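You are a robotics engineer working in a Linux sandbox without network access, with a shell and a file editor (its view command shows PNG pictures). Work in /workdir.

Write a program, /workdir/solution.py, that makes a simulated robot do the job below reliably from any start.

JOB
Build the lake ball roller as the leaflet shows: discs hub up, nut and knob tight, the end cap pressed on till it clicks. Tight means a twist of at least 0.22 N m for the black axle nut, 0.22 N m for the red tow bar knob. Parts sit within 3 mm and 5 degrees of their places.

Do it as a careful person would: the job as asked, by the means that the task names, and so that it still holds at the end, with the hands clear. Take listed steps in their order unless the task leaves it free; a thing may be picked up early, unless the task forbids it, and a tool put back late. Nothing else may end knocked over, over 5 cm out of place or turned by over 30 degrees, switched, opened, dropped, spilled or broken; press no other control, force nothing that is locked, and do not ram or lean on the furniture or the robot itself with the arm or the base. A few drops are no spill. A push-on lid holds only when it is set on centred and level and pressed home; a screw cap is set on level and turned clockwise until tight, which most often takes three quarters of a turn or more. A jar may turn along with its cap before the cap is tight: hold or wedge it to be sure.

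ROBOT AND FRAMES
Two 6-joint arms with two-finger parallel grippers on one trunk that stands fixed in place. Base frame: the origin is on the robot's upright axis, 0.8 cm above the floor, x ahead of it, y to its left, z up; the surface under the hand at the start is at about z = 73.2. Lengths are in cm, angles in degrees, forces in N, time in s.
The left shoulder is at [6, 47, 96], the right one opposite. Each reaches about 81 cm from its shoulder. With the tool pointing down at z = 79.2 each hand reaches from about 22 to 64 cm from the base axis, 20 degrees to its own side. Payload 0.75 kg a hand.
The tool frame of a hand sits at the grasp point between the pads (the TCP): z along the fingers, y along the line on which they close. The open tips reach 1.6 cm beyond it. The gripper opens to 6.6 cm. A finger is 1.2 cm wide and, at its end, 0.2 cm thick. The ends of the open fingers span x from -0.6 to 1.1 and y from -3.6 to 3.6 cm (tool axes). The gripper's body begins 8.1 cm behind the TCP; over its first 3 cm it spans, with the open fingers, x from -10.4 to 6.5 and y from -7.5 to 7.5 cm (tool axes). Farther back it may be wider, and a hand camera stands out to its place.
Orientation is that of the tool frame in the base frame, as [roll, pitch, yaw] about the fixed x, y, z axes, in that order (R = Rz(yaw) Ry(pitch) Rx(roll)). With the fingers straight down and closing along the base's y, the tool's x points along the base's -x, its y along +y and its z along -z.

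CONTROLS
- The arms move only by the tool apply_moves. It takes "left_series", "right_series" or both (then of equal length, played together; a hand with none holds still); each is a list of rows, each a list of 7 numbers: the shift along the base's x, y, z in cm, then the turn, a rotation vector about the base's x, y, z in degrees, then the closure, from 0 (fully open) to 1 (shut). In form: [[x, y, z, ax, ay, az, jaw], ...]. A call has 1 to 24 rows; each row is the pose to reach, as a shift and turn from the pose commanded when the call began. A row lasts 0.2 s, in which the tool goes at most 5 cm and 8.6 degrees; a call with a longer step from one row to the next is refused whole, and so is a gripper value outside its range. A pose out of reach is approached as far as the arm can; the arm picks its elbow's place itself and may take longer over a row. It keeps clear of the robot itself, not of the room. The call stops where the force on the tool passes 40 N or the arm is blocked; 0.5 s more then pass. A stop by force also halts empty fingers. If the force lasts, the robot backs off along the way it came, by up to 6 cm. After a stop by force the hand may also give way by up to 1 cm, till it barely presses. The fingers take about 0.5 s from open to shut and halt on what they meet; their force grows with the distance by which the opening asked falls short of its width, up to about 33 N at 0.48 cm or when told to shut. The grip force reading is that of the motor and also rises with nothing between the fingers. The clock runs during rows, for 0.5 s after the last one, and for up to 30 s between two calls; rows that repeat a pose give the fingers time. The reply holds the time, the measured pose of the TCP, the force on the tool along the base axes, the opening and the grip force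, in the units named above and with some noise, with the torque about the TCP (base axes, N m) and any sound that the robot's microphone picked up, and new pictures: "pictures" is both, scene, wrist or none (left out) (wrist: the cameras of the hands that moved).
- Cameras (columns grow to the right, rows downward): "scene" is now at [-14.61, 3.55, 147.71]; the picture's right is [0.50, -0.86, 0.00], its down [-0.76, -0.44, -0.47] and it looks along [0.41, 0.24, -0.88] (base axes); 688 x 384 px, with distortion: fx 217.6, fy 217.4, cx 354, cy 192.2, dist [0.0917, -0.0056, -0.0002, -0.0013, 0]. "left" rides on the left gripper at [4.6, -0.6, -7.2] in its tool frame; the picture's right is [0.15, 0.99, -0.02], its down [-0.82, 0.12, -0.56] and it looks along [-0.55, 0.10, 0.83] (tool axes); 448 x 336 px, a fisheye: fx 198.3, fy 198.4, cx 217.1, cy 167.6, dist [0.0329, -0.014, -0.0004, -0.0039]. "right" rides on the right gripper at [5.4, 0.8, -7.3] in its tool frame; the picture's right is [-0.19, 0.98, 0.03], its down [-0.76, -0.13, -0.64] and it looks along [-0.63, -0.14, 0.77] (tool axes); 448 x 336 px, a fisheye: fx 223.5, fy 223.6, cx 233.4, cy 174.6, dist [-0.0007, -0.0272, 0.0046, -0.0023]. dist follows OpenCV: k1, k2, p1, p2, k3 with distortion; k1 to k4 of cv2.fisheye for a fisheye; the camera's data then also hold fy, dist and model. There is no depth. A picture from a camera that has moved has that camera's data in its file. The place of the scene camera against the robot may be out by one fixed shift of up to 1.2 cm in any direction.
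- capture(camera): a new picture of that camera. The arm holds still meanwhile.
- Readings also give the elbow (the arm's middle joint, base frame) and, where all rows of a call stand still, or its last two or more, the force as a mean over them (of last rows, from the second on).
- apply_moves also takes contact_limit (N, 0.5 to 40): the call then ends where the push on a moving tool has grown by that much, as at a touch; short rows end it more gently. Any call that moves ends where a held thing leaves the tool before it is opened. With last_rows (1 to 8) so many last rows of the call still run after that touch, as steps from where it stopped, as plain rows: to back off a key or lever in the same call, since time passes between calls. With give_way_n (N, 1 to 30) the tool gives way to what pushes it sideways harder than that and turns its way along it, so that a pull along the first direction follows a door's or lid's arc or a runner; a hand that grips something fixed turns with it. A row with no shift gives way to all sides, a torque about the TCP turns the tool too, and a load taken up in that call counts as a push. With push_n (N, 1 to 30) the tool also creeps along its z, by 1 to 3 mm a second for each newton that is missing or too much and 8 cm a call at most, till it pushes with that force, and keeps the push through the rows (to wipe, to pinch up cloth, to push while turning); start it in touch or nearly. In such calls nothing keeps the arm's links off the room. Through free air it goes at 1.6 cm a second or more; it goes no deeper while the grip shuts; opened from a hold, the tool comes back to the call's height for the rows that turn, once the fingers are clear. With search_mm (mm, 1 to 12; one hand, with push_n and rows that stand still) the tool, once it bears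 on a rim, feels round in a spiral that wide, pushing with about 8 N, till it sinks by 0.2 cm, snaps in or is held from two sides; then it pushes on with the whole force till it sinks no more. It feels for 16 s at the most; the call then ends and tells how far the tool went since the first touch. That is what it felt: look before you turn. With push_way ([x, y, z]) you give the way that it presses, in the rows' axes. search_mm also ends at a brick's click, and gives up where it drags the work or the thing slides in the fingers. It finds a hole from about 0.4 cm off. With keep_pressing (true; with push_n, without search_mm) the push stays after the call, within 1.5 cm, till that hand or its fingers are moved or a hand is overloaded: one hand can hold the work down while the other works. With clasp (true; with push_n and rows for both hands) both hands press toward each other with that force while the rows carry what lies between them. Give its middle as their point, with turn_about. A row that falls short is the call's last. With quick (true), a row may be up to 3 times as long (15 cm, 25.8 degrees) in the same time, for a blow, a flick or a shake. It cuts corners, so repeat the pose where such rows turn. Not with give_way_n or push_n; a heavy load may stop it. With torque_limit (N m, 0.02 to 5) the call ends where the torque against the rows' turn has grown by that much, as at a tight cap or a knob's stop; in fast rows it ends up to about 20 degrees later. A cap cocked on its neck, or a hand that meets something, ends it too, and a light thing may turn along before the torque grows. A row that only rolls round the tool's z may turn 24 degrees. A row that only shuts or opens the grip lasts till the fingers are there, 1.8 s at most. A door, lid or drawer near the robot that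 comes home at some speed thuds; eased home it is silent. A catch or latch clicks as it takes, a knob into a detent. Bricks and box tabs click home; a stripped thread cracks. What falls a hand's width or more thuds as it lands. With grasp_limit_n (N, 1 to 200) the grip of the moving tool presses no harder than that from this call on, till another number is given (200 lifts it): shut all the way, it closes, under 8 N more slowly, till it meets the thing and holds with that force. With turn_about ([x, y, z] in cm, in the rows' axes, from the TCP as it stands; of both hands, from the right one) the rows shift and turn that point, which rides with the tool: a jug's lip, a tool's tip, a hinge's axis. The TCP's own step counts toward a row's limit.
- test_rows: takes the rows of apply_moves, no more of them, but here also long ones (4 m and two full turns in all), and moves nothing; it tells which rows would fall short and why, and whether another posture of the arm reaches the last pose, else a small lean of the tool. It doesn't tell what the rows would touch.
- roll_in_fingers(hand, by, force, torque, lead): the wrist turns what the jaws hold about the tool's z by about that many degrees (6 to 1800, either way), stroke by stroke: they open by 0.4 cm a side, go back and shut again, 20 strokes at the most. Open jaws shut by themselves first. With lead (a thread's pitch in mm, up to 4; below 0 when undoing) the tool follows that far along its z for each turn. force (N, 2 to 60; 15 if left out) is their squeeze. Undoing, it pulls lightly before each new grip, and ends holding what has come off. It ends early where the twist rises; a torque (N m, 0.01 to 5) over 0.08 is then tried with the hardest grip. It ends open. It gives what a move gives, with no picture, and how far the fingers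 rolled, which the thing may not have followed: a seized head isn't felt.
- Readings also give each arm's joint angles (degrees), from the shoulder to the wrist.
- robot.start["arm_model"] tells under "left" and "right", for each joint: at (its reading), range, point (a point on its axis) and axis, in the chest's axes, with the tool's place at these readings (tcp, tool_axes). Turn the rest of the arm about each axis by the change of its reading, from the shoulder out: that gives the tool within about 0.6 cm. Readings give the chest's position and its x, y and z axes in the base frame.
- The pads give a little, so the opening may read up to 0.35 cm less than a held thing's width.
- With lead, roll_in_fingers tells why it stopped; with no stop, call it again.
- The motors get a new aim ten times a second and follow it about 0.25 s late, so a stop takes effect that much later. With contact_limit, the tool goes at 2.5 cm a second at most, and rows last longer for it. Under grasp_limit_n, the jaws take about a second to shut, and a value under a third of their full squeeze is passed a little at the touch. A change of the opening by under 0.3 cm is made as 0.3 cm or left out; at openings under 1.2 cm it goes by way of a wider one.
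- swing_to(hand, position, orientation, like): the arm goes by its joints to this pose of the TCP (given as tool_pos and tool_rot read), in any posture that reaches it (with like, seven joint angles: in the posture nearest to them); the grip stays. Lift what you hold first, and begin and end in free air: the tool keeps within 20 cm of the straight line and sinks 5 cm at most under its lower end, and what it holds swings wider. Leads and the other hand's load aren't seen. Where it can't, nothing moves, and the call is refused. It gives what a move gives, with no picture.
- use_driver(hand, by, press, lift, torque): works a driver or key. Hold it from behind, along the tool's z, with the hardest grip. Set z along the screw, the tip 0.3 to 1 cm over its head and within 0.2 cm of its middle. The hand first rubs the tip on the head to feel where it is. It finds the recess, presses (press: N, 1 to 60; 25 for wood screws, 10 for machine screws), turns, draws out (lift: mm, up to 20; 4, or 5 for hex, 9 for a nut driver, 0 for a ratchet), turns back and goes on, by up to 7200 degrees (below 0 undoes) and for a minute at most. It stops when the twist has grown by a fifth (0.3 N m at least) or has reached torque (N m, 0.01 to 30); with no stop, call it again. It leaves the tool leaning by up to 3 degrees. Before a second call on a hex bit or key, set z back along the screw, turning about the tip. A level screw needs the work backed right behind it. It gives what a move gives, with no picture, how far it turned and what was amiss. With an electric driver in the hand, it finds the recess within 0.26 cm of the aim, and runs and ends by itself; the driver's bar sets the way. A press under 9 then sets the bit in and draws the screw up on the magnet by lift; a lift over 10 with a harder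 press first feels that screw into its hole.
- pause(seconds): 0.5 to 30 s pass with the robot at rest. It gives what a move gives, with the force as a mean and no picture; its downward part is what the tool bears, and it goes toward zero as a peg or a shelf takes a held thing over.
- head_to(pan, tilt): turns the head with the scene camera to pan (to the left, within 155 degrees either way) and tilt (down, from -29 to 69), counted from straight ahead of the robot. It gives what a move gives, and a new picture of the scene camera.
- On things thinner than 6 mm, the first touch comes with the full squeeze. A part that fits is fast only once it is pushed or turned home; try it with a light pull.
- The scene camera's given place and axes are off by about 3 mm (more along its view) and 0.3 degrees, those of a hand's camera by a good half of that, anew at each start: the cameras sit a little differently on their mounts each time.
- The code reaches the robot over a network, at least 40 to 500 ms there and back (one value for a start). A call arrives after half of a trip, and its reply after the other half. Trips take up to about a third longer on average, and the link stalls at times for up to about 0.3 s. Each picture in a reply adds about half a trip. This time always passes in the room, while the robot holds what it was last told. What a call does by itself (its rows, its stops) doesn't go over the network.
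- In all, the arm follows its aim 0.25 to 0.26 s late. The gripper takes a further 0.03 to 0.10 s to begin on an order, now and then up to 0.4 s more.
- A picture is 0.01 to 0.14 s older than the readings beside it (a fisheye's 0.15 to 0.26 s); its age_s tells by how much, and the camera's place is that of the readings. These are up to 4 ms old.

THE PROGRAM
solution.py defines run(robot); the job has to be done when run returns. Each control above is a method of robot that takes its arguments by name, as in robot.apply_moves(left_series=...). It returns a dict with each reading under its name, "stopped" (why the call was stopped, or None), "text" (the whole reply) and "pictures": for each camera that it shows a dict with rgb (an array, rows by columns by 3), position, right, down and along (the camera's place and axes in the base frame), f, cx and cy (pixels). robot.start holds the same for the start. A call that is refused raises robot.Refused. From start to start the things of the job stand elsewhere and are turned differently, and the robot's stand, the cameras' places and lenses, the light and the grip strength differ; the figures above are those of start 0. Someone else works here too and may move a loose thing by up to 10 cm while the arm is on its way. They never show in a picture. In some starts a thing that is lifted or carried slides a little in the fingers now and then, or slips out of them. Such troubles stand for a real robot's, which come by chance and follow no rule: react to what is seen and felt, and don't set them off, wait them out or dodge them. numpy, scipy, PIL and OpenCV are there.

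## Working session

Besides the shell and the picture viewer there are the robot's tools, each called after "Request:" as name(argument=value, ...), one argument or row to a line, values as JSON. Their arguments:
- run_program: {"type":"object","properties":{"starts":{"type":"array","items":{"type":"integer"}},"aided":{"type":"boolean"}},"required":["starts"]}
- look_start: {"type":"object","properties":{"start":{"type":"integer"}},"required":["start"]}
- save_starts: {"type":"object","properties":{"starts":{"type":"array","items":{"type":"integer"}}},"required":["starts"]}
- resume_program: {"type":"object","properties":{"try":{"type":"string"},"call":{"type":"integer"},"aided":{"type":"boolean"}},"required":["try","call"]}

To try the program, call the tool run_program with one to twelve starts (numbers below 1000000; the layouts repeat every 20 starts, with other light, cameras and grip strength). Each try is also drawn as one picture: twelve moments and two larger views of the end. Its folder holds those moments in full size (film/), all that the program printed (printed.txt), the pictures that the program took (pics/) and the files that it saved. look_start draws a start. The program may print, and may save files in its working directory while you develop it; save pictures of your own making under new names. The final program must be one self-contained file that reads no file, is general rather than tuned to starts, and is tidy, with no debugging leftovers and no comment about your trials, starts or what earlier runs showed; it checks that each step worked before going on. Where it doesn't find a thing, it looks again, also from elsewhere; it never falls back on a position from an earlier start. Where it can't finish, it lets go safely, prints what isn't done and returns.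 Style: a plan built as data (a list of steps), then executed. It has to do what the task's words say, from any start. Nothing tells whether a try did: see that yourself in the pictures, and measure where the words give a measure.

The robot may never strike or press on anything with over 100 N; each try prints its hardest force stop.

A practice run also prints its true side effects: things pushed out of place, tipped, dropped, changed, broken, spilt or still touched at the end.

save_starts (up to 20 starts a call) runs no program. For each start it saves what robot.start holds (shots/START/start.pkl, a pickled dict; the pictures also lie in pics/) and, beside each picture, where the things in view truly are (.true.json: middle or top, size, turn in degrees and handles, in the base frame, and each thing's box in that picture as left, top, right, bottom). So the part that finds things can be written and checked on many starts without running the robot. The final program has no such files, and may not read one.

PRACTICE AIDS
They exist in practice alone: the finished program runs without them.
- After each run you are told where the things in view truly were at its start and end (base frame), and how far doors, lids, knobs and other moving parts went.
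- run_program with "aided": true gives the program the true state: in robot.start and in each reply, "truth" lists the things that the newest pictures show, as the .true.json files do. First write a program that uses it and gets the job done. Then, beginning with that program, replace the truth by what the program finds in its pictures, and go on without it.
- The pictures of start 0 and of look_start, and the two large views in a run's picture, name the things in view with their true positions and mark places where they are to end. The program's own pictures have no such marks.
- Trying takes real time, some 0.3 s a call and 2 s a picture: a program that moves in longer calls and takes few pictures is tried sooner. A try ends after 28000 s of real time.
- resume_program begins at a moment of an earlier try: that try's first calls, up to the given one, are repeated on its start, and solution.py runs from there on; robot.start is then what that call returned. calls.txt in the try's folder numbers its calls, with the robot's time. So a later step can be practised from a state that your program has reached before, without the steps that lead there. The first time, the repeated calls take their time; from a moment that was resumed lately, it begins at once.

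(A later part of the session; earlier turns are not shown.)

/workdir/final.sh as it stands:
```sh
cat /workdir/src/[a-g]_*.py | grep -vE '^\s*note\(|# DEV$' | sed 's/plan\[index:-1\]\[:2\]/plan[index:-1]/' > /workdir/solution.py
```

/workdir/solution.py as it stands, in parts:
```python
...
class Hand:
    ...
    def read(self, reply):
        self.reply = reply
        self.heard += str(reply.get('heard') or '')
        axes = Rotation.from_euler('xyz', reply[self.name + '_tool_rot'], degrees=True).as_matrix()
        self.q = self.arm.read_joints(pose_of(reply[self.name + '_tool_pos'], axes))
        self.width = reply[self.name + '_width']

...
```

Request:
run_program(
  starts=[179,199,219,182,183,184,185,186,187,188,190],
  aided=false,
)

```text
start 179: the program ran to its end; ended at 2229 s after 770 calls; force stops 0; side effects: none; picture: runs/054_start179/film.png
truly, at the start (base frame, cm): white bush middle [60.9, -31.5, 74.2], turned 51.0 degrees; orange disc middle [37.0, 33.6, 74.4], turned -156.0 degrees; black spacer middle [45.7, -25.5, 74.9], turned 132.0 degrees; green disc middle [56.2, 61.3, 74.4], turned -62.0 degrees; black spacer middle [35.9, 0.0, 74.9], turned -146.0 degrees; green disc middle [52.5, 41.4, 74.4], turned 16.0 degrees; black spacer middle [66.3, 11.1, 74.9], turned -179.0 degrees; green disc middle [37.1, 64.7, 74.4], turned 7.0 degrees; black spacer middle [46.0, 2.1, 74.9], turned -158.0 degrees; orange disc middle [62.6, 26.1, 74.4], turned -146.0 degrees; white bush middle [38.6, -9.1, 74.2], turned 109.0 degrees; grey sleeve middle [63.4, -19.2, 79.4], turned -153.0 degrees; yellow rope bobbin middle [46.5, -16.3, 74.8], turned -138.0 degrees; grey sleeve middle [64.8, -22.1, 79.4], turned 119.0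 degrees; side bar middle [35.6, 18.9, 75.6], turned 107.0 degrees; black axle nut middle [47.7, -4.8, 74.6], turned -102.0 degrees
truly, at the end (base frame, cm): orange disc middle [54.6, 22.6, 93.7], turned 6.0 degrees; green disc middle [54.6, 22.7, 85.1], turned -134.0 degrees; green disc middle [54.7, 22.6, 80.7], turned -44.0 degrees; green disc middle [54.7, 22.6, 89.4], turned -108.0 degrees; orange disc middle [54.6, 22.6, 76.4], turned 11.0 degrees; grey sleeve middle [55.2, 13.5, 91.2], turned -22.0 degrees; yellow rope bobbin middle [55.2, 13.4, 85.2], turned -60.0 degrees; grey sleeve middle [55.2, 13.4, 79.2], turned -106.0 degrees; side bar middle [54.8, 18.0, 96.5], turned -86.0 degrees; black axle nut middle [54.6, 22.6, 97.9], turned -73.0 degrees; red tow bar knob middle [55.2, 13.5, 97.9], turned 156.0 degrees; blue end cap middle [54.6, 22.6, 100.0], turned -107.0 degrees
The roller is built.

start 199: the program ran to its end; ended at 2477 s after 893 calls; force stops 1, the hardest at 40 N; side effects: none; picture: runs/054_start199/film.png
truly, at the start (base frame, cm): white bush middle [60.9, -31.5, 74.2], turned 51.0 degrees; orange disc middle [37.0, 33.6, 74.4], turned -156.0 degrees; black spacer middle [45.7, -25.5, 74.9], turned 132.0 degrees; green disc middle [56.2, 61.3, 74.4], turned -62.0 degrees; black spacer middle [35.9, 0.0, 74.9], turned -146.0 degrees; green disc middle [52.5, 41.4, 74.4], turned 16.0 degrees; black spacer middle [66.3, 11.1, 74.9], turned -179.0 degrees; green disc middle [37.1, 64.7, 74.4], turned 7.0 degrees; black spacer middle [46.0, 2.1, 74.9], turned -158.0 degrees; orange disc middle [62.6, 26.1, 74.4], turned -146.0 degrees; white bush middle [38.6, -9.1, 74.2], turned 109.0 degrees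; grey sleeve middle [63.4, -19.2, 79.4], turned -153.0 degrees; yellow rope bobbin middle [46.5, -16.3, 74.8], turned -138.0 degrees; grey sleeve middle [64.8, -22.1, 79.4], turned 119.0 degrees; side bar middle [35.6, 18.9, 75.6], turned 107.0 degrees; black axle nut middle [47.7, -4.8, 74.6], turned -102.0 degrees
truly, at the end (base frame, cm): white bush middle [54.6, 22.6, 95.2], turned -112.0 degrees; orange disc middle [54.7, 22.6, 93.7], turned 10.0 degrees; green disc middle [54.6, 22.6, 85.1], turned -129.0 degrees; green disc middle [54.7, 22.6, 80.7], turned -41.0 degrees; green disc middle [54.6, 22.7, 89.4], turned -111.0 degrees; orange disc middle [54.6, 22.7, 76.4], turned -1.0 degrees; grey sleeve middle [55.2, 13.4, 91.2], turned 3.0 degrees; yellow rope bobbin middle [55.2, 13.4, 85.2], turned -36.0 degrees; grey sleeve middle [55.1, 13.4, 79.2], turned -95.0 degrees; side bar middle [54.8, 18.0, 96.5], turned -87.0 degrees; black axle nut middle [54.6, 22.6, 97.9], turned -72.0 degrees; red tow bar knob middle [55.2, 13.5, 97.9], turned 154.0 degrees; blue end cap middle [54.6, 22.6, 100.0], turned -100.0 degrees
thread yellow bobbin (tow bar): the yellow bobbin has shifted in the fingers
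The roller is built.

start 219: the program ran to its end; ended at 2261 s after 723 calls; force stops 0; side effects: none; picture: runs/054_start219/film.png
truly, at the start (base frame, cm): white bush middle [60.9, -31.5, 74.2], turned 51.0 degrees; orange disc middle [37.0, 33.6, 74.4], turned -156.0 degrees; black spacer middle [45.7, -25.5, 74.9], turned 132.0 degrees; green disc middle [56.2, 61.3, 74.4], turned -62.0 degrees; black spacer middle [35.9, 0.0, 74.9], turned -146.0 degrees; green disc middle [52.5, 41.4, 74.4], turned 16.0 degrees; black spacer middle [66.3, 11.1, 74.9], turned -179.0 degrees; green disc middle [37.1, 64.7, 74.4], turned 7.0 degrees; black spacer middle [46.0, 2.1, 74.9], turned -158.0 degrees; orange disc middle [62.6, 26.1, 74.4], turned -146.0 degrees; white bush middle [38.6, -9.1, 74.2], turned 109.0 degrees; grey sleeve middle [63.4, -19.2, 79.4], turned -153.0 degrees; yellow rope bobbin middle [46.5, -16.3, 74.8], turned -138.0 degrees; grey sleeve middle [64.8, -22.1, 79.4], turned 119.0 degrees; side bar middle [35.6, 18.9, 75.6], turned 107.0 degrees; black axle nut middle [47.7, -4.8, 74.6], turned -102.0 degrees
truly, at the end (base frame, cm): orange disc middle [54.7, 22.6, 93.7], turned 8.0 degrees; black spacer middle [54.6, 22.6, 91.6], turned -70.0 degrees; green disc middle [54.6, 22.7, 85.1], turned -134.0 degrees; black spacer middle [54.7, 22.6, 87.2], turned -9.0 degrees; green disc middle [54.6, 22.7, 80.7], turned -43.0 degrees; green disc middle [54.6, 22.7, 89.4], turned -108.0 degrees; black spacer middle [54.6, 22.7, 82.9], turned -175.0 degrees; orange disc middle [54.6, 22.7, 76.4], turned 10.0 degrees; grey sleeve middle [55.2, 13.5, 79.2], turned 88.0 degrees; yellow rope bobbin middle [55.2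, 13.5, 85.2], turned -40.0 degrees; grey sleeve middle [55.1, 13.5, 91.2], turned -81.0 degrees; side bar middle [54.9, 18.0, 96.5], turned -86.0 degrees; black axle nut middle [54.6, 22.6, 97.9], turned -81.0 degrees; red tow bar knob middle [55.2, 13.5, 97.9], turned -21.0 degrees; blue end cap middle [54.6, 22.6, 100.0], turned -110.0 degrees
The roller is built.

start 182: the program ran to its end; ended at 1930 s after 661 calls; force stops 0; side effects: none; picture: runs/054_start182/film.png
truly, at the start (base frame, cm): white bush middle [45.3, 0.3, 74.7], turned 167.0 degrees; orange disc middle [29.6, 38.1, 74.9], turned -175.0 degrees; black spacer middle [52.7, -14.6, 75.4], turned -157.0 degrees; green disc middle [45.6, 55.9, 74.9], turned -26.0 degrees; black spacer middle [46.5, -8.5, 75.4], turned 117.0 degrees; green disc middle [52.9, 12.2, 74.9], turned 180.0 degrees; black spacer middle [56.2, -0.4, 75.4], turned 118.0 degrees; green disc middle [27.7, 62.3, 74.9], turned -47.0 degrees; black spacer middle [31.1, 25.6, 75.4], turned 61.0 degrees; orange disc middle [47.8, 40.1, 74.9], turned -29.0 degrees; white bush middle [33.1, 12.9, 74.7], turned -27.0 degrees; grey sleeve middle [33.3, -13.8, 79.9], turned -70.0 degrees; yellow rope bobbin middle [35.9, -31.6, 75.3], turned 179.0 degrees; grey sleeve middle [33.1, -18.4, 79.9], turned 95.0 degrees; side bar middle [27.3, 16.3, 76.1], turned 111.0 degrees; black axle nut middle [23.3, 0.4, 75.1], turned 156.0 degrees
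truly, at the end (base frame, cm): orange disc middle [43.4, 24.3, 94.3], turned -5.0 degrees; green disc middle [43.4, 24.2, 85.6], turned -109.0 degrees; green disc middle [43.3, 24.2, 81.3], turned 72.0 degrees; green disc middle [43.4, 24.2, 89.9], turned -165.0 degrees; orange disc middle [43.3, 24.3, 76.9], turned -74.0 degrees; grey sleeve middle [43.3, 15.1, 79.7], turned 19.0 degrees; yellow rope bobbin middle [43.3, 15.1, 85.7], turned 176.0 degrees; grey sleeve middle [43.4, 15.0, 91.7], turned -174.0 degrees; side bar middle [43.3, 19.6, 97.0], turned -90.0 degrees; black axle nut middle [43.3, 24.3, 98.4], turned -67.0 degrees; red tow bar knob middle [43.4, 15.1, 98.4], turned -149.0 degrees; blue end cap middle [43.3, 24.3, 100.5], turned 142.0 degrees
The roller is built.

start 183: the program ran to its end; ended at 2194 s after 680 calls; force stops 0; side effects: none; picture: runs/054_start183/film.png
truly, at the start (base frame, cm): white bush middle [33.4, -25.9, 75.2], turned -152.0 degrees; orange disc middle [56.5, 62.3, 75.5], turned 131.0 degrees; black spacer middle [30.1, 30.2, 76.0], turned -143.0 degrees; green disc middle [60.4, 47.1, 75.5], turned 172.0 degrees; black spacer middle [25.1, -13.5, 76.0], turned 160.0 degrees; green disc middle [66.9, 18.2, 75.5], turned 79.0 degrees; black spacer middle [25.6, -1.3, 76.0], turned -80.0 degrees; green disc middle [42.8, 69.9, 75.5], turned -88.0 degrees; black spacer middle [29.5, -22.8, 76.0], turned -22.0 degrees; orange disc middle [42.0, 50.0, 75.5], turned -10.0 degrees; white bush middle [46.2, 7.4, 75.2], turned 104.0 degrees; grey sleeve middle [39.3, -3.8, 80.4], turned -89.0 degrees; yellow rope bobbin middle [46.7, -8.7, 75.8], turned -42.0 degrees; grey sleeve middle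 [39.0, -7.5, 80.4], turned 27.0 degrees; side bar middle [36.2, 31.0, 76.6], turned 80.0 degrees; black axle nut middle [56.6, 18.5, 75.7], turned 140.0 degrees
truly, at the end (base frame, cm): orange disc middle [49.1, 32.1, 77.5], turned 76.0 degrees; green disc middle [49.1, 32.1, 90.5], turned -130.0 degrees; green disc middle [49.1, 32.1, 86.1], turned -65.0 degrees; green disc middle [49.2, 32.1, 81.8], turned 168.0 degrees; orange disc middle [49.1, 32.1, 94.8], turned -168.0 degrees; grey sleeve middle [48.3, 23.0, 80.2], turned 61.0 degrees; yellow rope bobbin middle [48.3, 22.9, 86.2], turned -150.0 degrees; grey sleeve middle [48.4, 22.9, 92.2], turned 101.0 degrees; side bar middle [48.7, 27.5, 97.5], turned -95.0 degrees; black axle nut middle [49.1, 32.1, 99.0], turned 60.0 degrees; red tow bar knob middle [48.4, 22.9, 99.0], turned -79.0 degrees; blue end cap middle [49.1, 32.1, 101.1], turned -20.0 degrees
The roller is built.

start 184: the program ran to its end; ended at 2240 s after 713 calls; force stops 0; side effects: none; picture: runs/054_start184/film.png
truly, at the start (base frame, cm): white bush middle [41.8, -27.6, 74.9], turned -149.0 degrees; orange disc middle [51.3, 67.9, 75.1], turned 13.0 degrees; black spacer middle [55.0, -12.7, 75.6], turned 82.0 degrees; green disc middle [69.2, 61.6, 75.1], turned -103.0 degrees; black spacer middle [51.5, 31.5, 75.6], turned -93.0 degrees; green disc middle [54.8, 41.6, 75.1], turned 171.0 degrees; black spacer middle [57.6, 2.4, 75.6], turned -9.0 degrees; green disc middle [71.0, -17.4, 75.1], turned -55.0 degrees; black spacer middle [39.4, 9.8, 75.6], turned 118.0 degrees; orange disc middle [70.7, 37.5, 75.1], turned 159.0 degrees; white bush middle [51.3, 14.0, 74.9], turned 14.0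 degrees; grey sleeve middle [48.9, -2.7, 80.1], turned 160.0 degrees; yellow rope bobbin middle [40.3, -7.4, 75.5], turned 136.0 degrees; grey sleeve middle [46.6, -10.1, 80.1], turned -47.0 degrees; side bar middle [44.5, 26.3, 76.3], turned 82.0 degrees; black axle nut middle [51.8, -32.4, 75.3], turned -162.0 degrees
truly, at the end (base frame, cm): white bush middle [60.6, 24.0, 95.9], turned -101.0 degrees; orange disc middle [60.6, 24.0, 77.1], turned -83.0 degrees; green disc middle [60.6, 24.0, 81.4], turned -148.0 degrees; black spacer middle [60.6, 24.0, 83.6], turned 38.0 degrees; green disc middle [60.5, 24.0, 85.8], turned -59.0 degrees; green disc middle [60.6, 24.1, 90.1], turned -76.0 degrees; black spacer middle [60.6, 24.0, 79.3], turned 95.0 degrees; orange disc middle [60.6, 24.0, 94.4], turned -144.0 degrees; grey sleeve middle [59.6, 14.8, 79.9], turned 159.0 degrees; yellow rope bobbin middle [59.6, 14.8, 85.9], turned -118.0 degrees; grey sleeve middle [59.6, 14.8, 91.9], turned -10.0 degrees; side bar middle [60.2, 19.4, 97.2], turned 84.0 degrees; black axle nut middle [60.6, 24.0, 98.6], turned 175.0 degrees; red tow bar knob middle [59.6, 14.8, 98.6], turned -26.0 degrees; blue end cap middle [60.6, 24.0, 100.7], turned 128.0 degrees
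The roller is built.

start 185: the program ran to its end; ended at 2390 s after 765 calls; force stops 0; side effects: none; picture: runs/054_start185/film.png
truly, at the start (base frame, cm): white bush middle [37.5, 19.5, 74.0], turned -57.0 degrees; orange disc middle [68.9, -16.0, 74.2], turned -96.0 degrees; black spacer middle [27.0, 30.1, 74.7], turned -64.0 degrees; green disc middle [37.5, 28.3, 74.2], turned -83.0 degrees; black spacer middle [30.5, -9.6, 74.7], turned -123.0 degrees; green disc middle [46.1, 45.5, 74.2], turned 65.0 degrees; black spacer middle [46.2, -30.5, 74.7], turned -90.0 degrees; green disc middle [32.5, 46.0, 74.2], turned 112.0 degrees; black spacer middle [45.4, -5.2, 74.7], turned 28.0 degrees; orange disc middle [57.9, 19.9, 74.2], turned -171.0 degrees; white bush middle [63.1, 3.8, 74.0], turned 2.0 degrees; grey sleeve middle [50.9, -30.6, 79.2], turned -55.0 degrees; yellow rope bobbin middle [42.3, -8.7, 74.6], turned 32.0 degrees; grey sleeve middle [54.2, -34.3, 79.2], turned -139.0 degrees; side bar middle [29.2, 14.2, 75.4], turned -88.0 degrees; black axle nut middle [34.2, -37.8, 74.4], turned 95.0 degrees
truly, at the end (base frame, cm): orange disc middle [49.0, 12.7, 93.5], turned 83.0 degrees; green disc middle [48.9, 12.7, 80.5], turned 177.0 degrees; green disc middle [48.9, 12.6, 84.9], turned -17.0 degrees; black spacer middle [49.0, 12.6, 87.0], turned -124.0 degrees; green disc middle [49.0, 12.6, 89.2], turned 0.0 degrees; black spacer middle [49.0, 12.7, 91.4], turned 148.0 degrees; orange disc middle [48.9, 12.7, 76.2], turned 131.0 degrees; white bush middle [49.0, 12.6, 95.0], turned 35.0 degrees; grey sleeve middle [50.0, 3.6, 79.0], turned 15.0 degrees; yellow rope bobbin middle [50.0, 3.6,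 85.0], turned 116.0 degrees; grey sleeve middle [50.1, 3.5, 91.0], turned 13.0 degrees; side bar middle [49.6, 8.0, 96.3], turned 97.0 degrees; black axle nut middle [48.9, 12.7, 97.7], turned -150.0 degrees; red tow bar knob middle [50.0, 3.5, 97.7], turned 10.0 degrees; blue end cap middle [48.9, 12.7, 99.8], turned -98.0 degrees
The roller is built.

start 186: the program ran to its end; ended at 1848 s after 569 calls; force stops 0; side effects: none; picture: runs/054_start186/film.png
truly, at the start (base frame, cm): white bush middle [31.7, -3.6, 75.3], turned 70.0 degrees; orange disc middle [46.4, 64.1, 75.5], turned -36.0 degrees; black spacer middle [38.4, 22.6, 76.0], turned 130.0 degrees; green disc middle [29.8, 44.2, 75.5], turned 100.0 degrees; black spacer middle [30.0, -12.6, 76.0], turned 119.0 degrees; green disc middle [55.3, 15.8, 75.5], turned -154.0 degrees; black spacer middle [23.4, 17.3, 76.0], turned 0.0 degrees; green disc middle [24.5, 69.1, 75.5], turned -9.0 degrees; black spacer middle [59.0, -5.5, 76.0], turned -155.0 degrees; orange disc middle [54.7, 30.7, 75.5], turned -7.0 degrees; white bush middle [38.1, 11.9, 75.3], turned 177.0 degrees; grey sleeve middle [46.9, -2.3, 80.5], turned 12.0 degrees; yellow rope bobbin middle [31.8, 2.3, 75.9], turned 56.0 degrees; grey sleeve middle [44.7, -9.7, 80.5], turned -144.0 degrees; side bar middle [30.3, 27.7, 76.7], turned 89.0 degrees; black axle nut middle [30.9, -18.6, 75.7], turned 110.0 degrees
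truly, at the end (base frame, cm): orange disc middle [41.9, 32.6, 77.5], turned -109.0 degrees; green disc middle [41.9, 32.5, 81.8], turned -70.0 degrees; green disc middle [41.8, 32.5, 86.2], turned -168.0 degrees; green disc middle [41.8, 32.6, 90.5], turned -160.0 degrees; orange disc middle [41.9, 32.5, 94.8], turned 147.0 degrees; grey sleeve middle [42.6, 23.3, 80.3], turned 80.0 degrees; yellow rope bobbin middle [42.5, 23.3, 86.3], turned -87.0 degrees; grey sleeve middle [42.5, 23.4, 92.3], turned -59.0 degrees; side bar middle [42.3, 27.9, 97.6], turned -85.0 degrees; black axle nut middle [41.8, 32.5, 99.0], turned -60.0 degrees; red tow bar knob middle [42.6, 23.4, 99.0], turned -138.0 degrees; blue end cap middle [41.8, 32.5, 101.1], turned 25.0 degrees
The roller is built.

start 187: the program ran to its end; ended at 1729 s after 588 calls; force stops 0; side effects: none; picture: runs/054_start187/film.png
truly, at the start (base frame, cm): white bush middle [29.8, 7.4, 75.1], turned 20.0 degrees; orange disc middle [55.0, 74.3, 75.4], turned -85.0 degrees; black spacer middle [65.7, -6.8, 75.9], turned 68.0 degrees; green disc middle [51.8, 57.3, 75.4], turned -173.0 degrees; black spacer middle [37.1, -1.3, 75.9], turned -2.0 degrees; green disc middle [53.0, 14.0, 75.4], turned 21.0 degrees; black spacer middle [25.5, 17.4, 75.9], turned 103.0 degrees; green disc middle [37.0, 78.8, 75.4], turned -92.0 degrees; black spacer middle [55.8, 28.9, 75.9], turned 85.0 degrees; orange disc middle [36.5, 58.1, 75.4], turned 3.0 degrees; white bush middle [36.9, -6.8, 75.1], turned -100.0 degrees; grey sleeve middle [44.6, -0.1, 80.3], turned 13.0 degrees; yellow rope bobbin middle [33.5, 21.6, 75.7], turned 95.0 degrees; grey sleeve middle [45.8, -5.8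, 80.3], turned 171.0 degrees; side bar middle [30.4, 38.6, 76.5], turned -147.0 degrees; black axle nut middle [27.2, -14.3, 75.6], turned -145.0 degrees
truly, at the end (base frame, cm): orange disc middle [47.9, 38.7, 94.7], turned -143.0 degrees; green disc middle [47.9, 38.7, 90.3], turned 69.0 degrees; green disc middle [47.9, 38.8, 81.7], turned 36.0 degrees; green disc middle [47.9, 38.8, 86.0], turned 122.0 degrees; orange disc middle [47.9, 38.7, 77.4], turned 115.0 degrees; grey sleeve middle [47.3, 29.6, 80.1], turned 75.0 degrees; yellow rope bobbin middle [47.3, 29.6, 86.1], turned 80.0 degrees; grey sleeve middle [47.3, 29.6, 92.1], turned -108.0 degrees; side bar middle [47.7, 34.1, 97.4], turned -94.0 degrees; black axle nut middle [47.9, 38.7, 98.9], turned 9.0 degrees; red tow bar knob middle [47.4, 29.5, 98.9], turned 50.0 degrees; blue end cap middle [47.9, 38.7, 100.9], turned 133.0 degrees; bar rest middle [28.8, 39.5, 75.3], turned -115.0 degrees
The roller is built.

start 188: the program ran to its end; ended at 2226 s after 703 calls; force stops 0; side effects: none; picture: runs/054_start188/film.png
truly, at the start (base frame, cm): white bush middle [33.8, 3.3, 73.9], turned -75.0 degrees; orange disc middle [41.1, 61.4, 74.1], turned -37.0 degrees; black spacer middle [45.8, -10.9, 74.6], turned 14.0 degrees; green disc middle [54.9, 27.2, 74.1], turned -152.0 degrees; black spacer middle [35.9, 12.5, 74.6], turned 136.0 degrees; green disc middle [56.3, -8.7, 74.1], turned -172.0 degrees; black spacer middle [24.7, -10.8, 74.6], turned 90.0 degrees; green disc middle [25.1, 54.5, 74.1], turned 6.0 degrees; black spacer middle [37.7, -0.8, 74.6], turned -160.0 degrees; orange disc middle [27.4, 42.2, 74.1], turned -71.0 degrees; white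 bush middle [52.1, -23.1, 73.9], turned -146.0 degrees; grey sleeve middle [42.2, -16.1, 79.1], turned 128.0 degrees; yellow rope bobbin middle [47.4, -24.6, 74.5], turned -149.0 degrees; grey sleeve middle [41.0, -19.8, 79.1], turned 2.0 degrees; side bar middle [27.3, 20.8, 75.3], turned 145.0 degrees; black axle nut middle [36.1, 22.2, 74.3], turned -89.0 degrees
truly, at the end (base frame, cm): orange disc middle [43.2, 24.8, 93.4], turned -127.0 degrees; green disc middle [43.1, 24.7, 84.7], turned -133.0 degrees; green disc middle [43.2, 24.8, 89.1], turned 31.0 degrees; black spacer middle [43.2, 24.8, 86.9], turned -139.0 degrees; green disc middle [43.2, 24.9, 80.4], turned -125.0 degrees; black spacer middle [43.1, 24.9, 82.6], turned -160.0 degrees; orange disc middle [43.1, 24.8, 76.1], turned 174.0 degrees; grey sleeve middle [43.7, 15.6, 78.9], turned -82.0 degrees; yellow rope bobbin middle [43.6, 15.7, 84.8], turned 18.0 degrees; grey sleeve middle [43.6, 15.7, 90.8], turned 138.0 degrees; side bar middle [43.4, 20.1, 96.2], turned -87.0 degrees; black axle nut middle [43.2, 24.8, 97.6], turned -132.0 degrees; red tow bar knob middle [43.6, 15.6, 97.6], turned -149.0 degrees; blue end cap middle [43.2, 24.8, 99.7], turned -73.0 degrees
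make room: the side bar slipped out of the fingers
The roller is built.

start 190: the program ran to its end; ended at 2116 s after 712 calls; force stops 0; side effects: none; picture: runs/054_start190/film.png
truly, at the start (base frame, cm): white bush middle [23.9, -4.8, 74.6], turned -1.0 degrees; orange disc middle [48.8, -4.9, 74.8], turned 110.0 degrees; black spacer middle [31.8, 18.4, 75.3], turned 40.0 degrees; green disc middle [56.1, 14.4, 74.8], turned 91.0 degrees; black spacer middle [54.7, -22.3, 75.3], turned 147.0 degrees; green disc middle [42.9, 37.3, 74.8], turned 13.0 degrees; black spacer middle [40.3, -1.8, 75.3], turned 172.0 degrees; green disc middle [30.7, 65.9, 74.8], turned 131.0 degrees; black spacer middle [66.5, -15.8, 75.3], turned 77.0 degrees; orange disc middle [24.1, 30.6, 74.8], turned -170.0 degrees; white bush middle [30.6, -0.8, 74.6], turned 20.0 degrees; grey sleeve middle [42.2, -20.4, 79.8], turned -144.0 degrees; yellow rope bobbin middle [24.6, -25.3, 75.2], turned 8.0 degrees; grey sleeve middle [44.1, -23.0, 79.8], turned -23.0 degrees; side bar middle [25.1, 12.3, 76.0], turned -93.0 degrees; black axle nut middle [50.5, -15.2, 75.0], turned -120.0 degrees
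truly, at the end (base frame, cm): orange disc middle [42.3, 18.3, 94.2], turned 134.0 degrees; black spacer middle [42.2, 18.3, 83.3], turned -53.0 degrees; green disc middle [42.3, 18.3, 85.5], turned -60.0 degrees; black spacer middle [42.2, 18.3, 87.7], turned -46.0 degrees; green disc middle [42.2, 18.3, 81.2], turned -41.0 degrees; green disc middle [42.3, 18.3, 89.8], turned 20.0 degrees; orange disc middle [42.3, 18.3, 76.8], turned -10.0 degrees; grey sleeve middle [43.0, 9.1, 91.6], turned -33.0 degrees; yellow rope bobbin middle [43.0, 9.2, 85.6], turned 103.0 degrees; grey sleeve middle [43.1, 9.2, 79.6], turned 95.0 degrees; side bar middle [42.7, 13.6, 96.9], turned -85.0 degrees; black axle nut middle [42.2, 18.3, 98.3], turned -80.0 degrees; red tow bar knob middle [43.1, 9.1, 98.3], turned 129.0 degrees; blue end cap middle [42.2, 18.3, 100.4], turned 81.0 degrees
The roller is built.
```

```bash
cd /workdir && sh final.sh && python3 lint.py; grep -nE "note\(|DEV|checkpoint" solution.py; awk 'length>120' solution.py | wc -l; wc solution.py; grep -B6 -A6 STOP runs/054_start199/notes.txt | cut -c1-200
```

```text
never used {'__str__', '__lt__', '_'}
undefined {'trouble'}
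adjust long 47
follow unused {'learnt'}
0
  2058  12430 103627 solution.py
354 grip 3.01
354 inspect yellow bobbin [37.54 -0.84 73.46] 0.99
355 approach [ 73.46 340.     0.    20.1   35.07]
358 regard [ 0.52 -0.38 -1.22] 0.45 -0.02
358 TROUBLE the yellow bobbin has shifted in the fingers
361 regard [ 0.05 -0.45 -0.61] 0.38 -0.02
364 STOP stopped in row 3 (left hand): the force on the tool passed its limit at 40 N (the readings are from after the stop); the commanded pose is now the measured one
366 put [34.5  33.5  73.42] [35.15 33.27 74.55] [ 36.14 196.66   3.3 ]
371 tip [0.   0.02 0.  ] 0.76
371 pick left yellow bobbin [35.15 33.27] [ 18.04 196.58  35.     2.97   0.     0.     0.  ]
374 inspect yellow bobbin [34.5  33.09 73.42] 0.36
374 pick left yellow bobbin [33.4  32.69] [  8.69 198.    35.     2.75   0.     0.     0.  ]
375 inspect yellow bobbin [33.44 32.67 73.44] 1.00
--
619 turn 3.89 2.97 -120 0.12 0 [-9.1   0.5   0.8   0.14 -0.02  0.14] [ 0.07 -0.03  0.12]
623 turn 4.22 2.97 -120 0.11 0 [-8.6   0.7  -0.3   0.23 -0.03  0.14] [0.09 0.02 0.02]
627 turn 4.56 2.97 -120 0.07 0 [-11.4    2.7   -0.2   -0.07  -0.32   0.18] [ 0.06  0.06 -0.03]
631 turn 4.89 2.97 -120 0.11 0 [-12.8    2.7    0.3   -0.07  -0.24   0.19] [ 0.1   0.02 -0.04]
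635 turn 5.22 2.97 -120 -0.09 0 [-14.3    3.5   -1.    -0.07  -0.51   0.08] [0.05 0.09 0.02]
639 turn 5.56 2.97 -120 0.04 0 [-12.1    3.8   -0.1   -0.17  -0.28   0.13] [ 0.06  0.12 -0.03]
643 STOP stopped in row 8 (left hand): the torque grew by the amount asked; the commanded pose is now the measured one
644 turn 5.89 2.97 -36.78 0.09 0 [ 2.4  -0.1   4.2   0.02  0.3   0.1 ] [ 0.06  0.06 -0.02]
645 turn 5.89 2.97 -41.78 0.32 1 [ 7.3  -6.1   2.    0.2   0.09  0.39] [ 0.08  0.04 -0.03]
646 turn 5.89 2.97 -46.78 0.35 2 [ 8.1  -6.4   0.6   0.21  0.1   0.42] [ 0.1   0.03 -0.05]
647 turn 5.89 2.97 -51.78 0.47 3 [10.4  -7.5   1.6   0.28  0.14  0.56] [ 0.09  0.03 -0.05]
648 turn 5.89 2.97 -56.78 0.53 4 [10.1  -5.9   1.    0.03  0.36  0.5 ] [ 0.09  0.02 -0.06]
652 shows black axle nut 0.78 1.00
--
827 turn 5.00 2.97 -60 0.01 0 [-11.7    5.5   -0.1    0.17  -0.17   0.09] [0.02 0.11 0.07]
831 turn 5.17 2.97 -60 0.02 0 [-10.7    5.5   -0.8    0.12  -0.23   0.11] [0.06 0.   0.03]
835 turn 5.33 2.97 -60 0.03 0 [-15.5    9.2   -0.1   -0.09  -0.3    0.11] [ 0.01  0.06 -0.02]
839 turn 5.50 2.97 -60 0.05 0 [-11.1    6.     0.     0.11  -0.15   0.12] [0.04 0.   0.06]
843 turn 5.67 2.97 -60 0.04 0 [-11.9    5.8   -0.1    0.15  -0.19   0.13] [ 0.01  0.08 -0.13]
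847 turn 5.83 2.97 -60 0.13 0 [-10.9    4.8   -0.7    0.11  -0.36   0.26] [ 0.04  0.03 -0.01]
851 STOP stopped in row 3 (left hand): the torque grew by the amount asked; the commanded pose is now the measured one
852 turn 6.00 2.97 -10.59 0.10 0 [ 1.7  -1.    5.4   0.11  0.29  0.12] [-0.03  0.03  0.1 ]
853 turn 6.00 2.97 -15.59 0.41 1 [ 12.   -10.1    0.9    0.45  -0.01   0.57] [-0.01  0.03  0.05]
854 turn 6.00 2.97 -20.59 0.44 2 [10.7  -9.1   0.2   0.22  0.09  0.5 ] [-0.    0.03  0.05]
855 turn 6.00 2.99 -25.59 0.51 3 [ 7.4  -8.8   2.    0.21  0.22  0.54] [0.01 0.03 0.07]
856 turn 6.00 3.01 -30.59 0.57 5 [ 8.1  -7.    1.5   0.13  0.18  0.58] [0.01 0.03 0.07]
860 shows red tow bar knob 0.74 1.00
```

```bash
cd /workdir && cat final.sh; cat build.sh; ls runs | tail -15
```

```text
cat /workdir/src/[a-g]_*.py | grep -vE '^\s*note\(|# DEV$' | sed 's/plan\[index:-1\]\[:2\]/plan[index:-1]/' > /workdir/solution.py
cat /workdir/src/[a-g]_*.py /workdir/logwrap.py > /workdir/solution.py
052_start179
052_start180
052_start181
053_start179
054_start179
054_start182
054_start183
054_start184
054_start185
054_start186
054_start187
054_start188
054_start190
054_start199
054_start219
```

```bash
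cd /workdir && cp solution.py final_v11.py && python3 -c "import ast;ast.parse(open('solution.py').read())" && md5sum solution.py; grep -nE "open\(|pickle|truth|np\.load|imread|imwrite" solution.py
```

```text
01e79b7abe97437b42332bdede159fb5  solution.py
```

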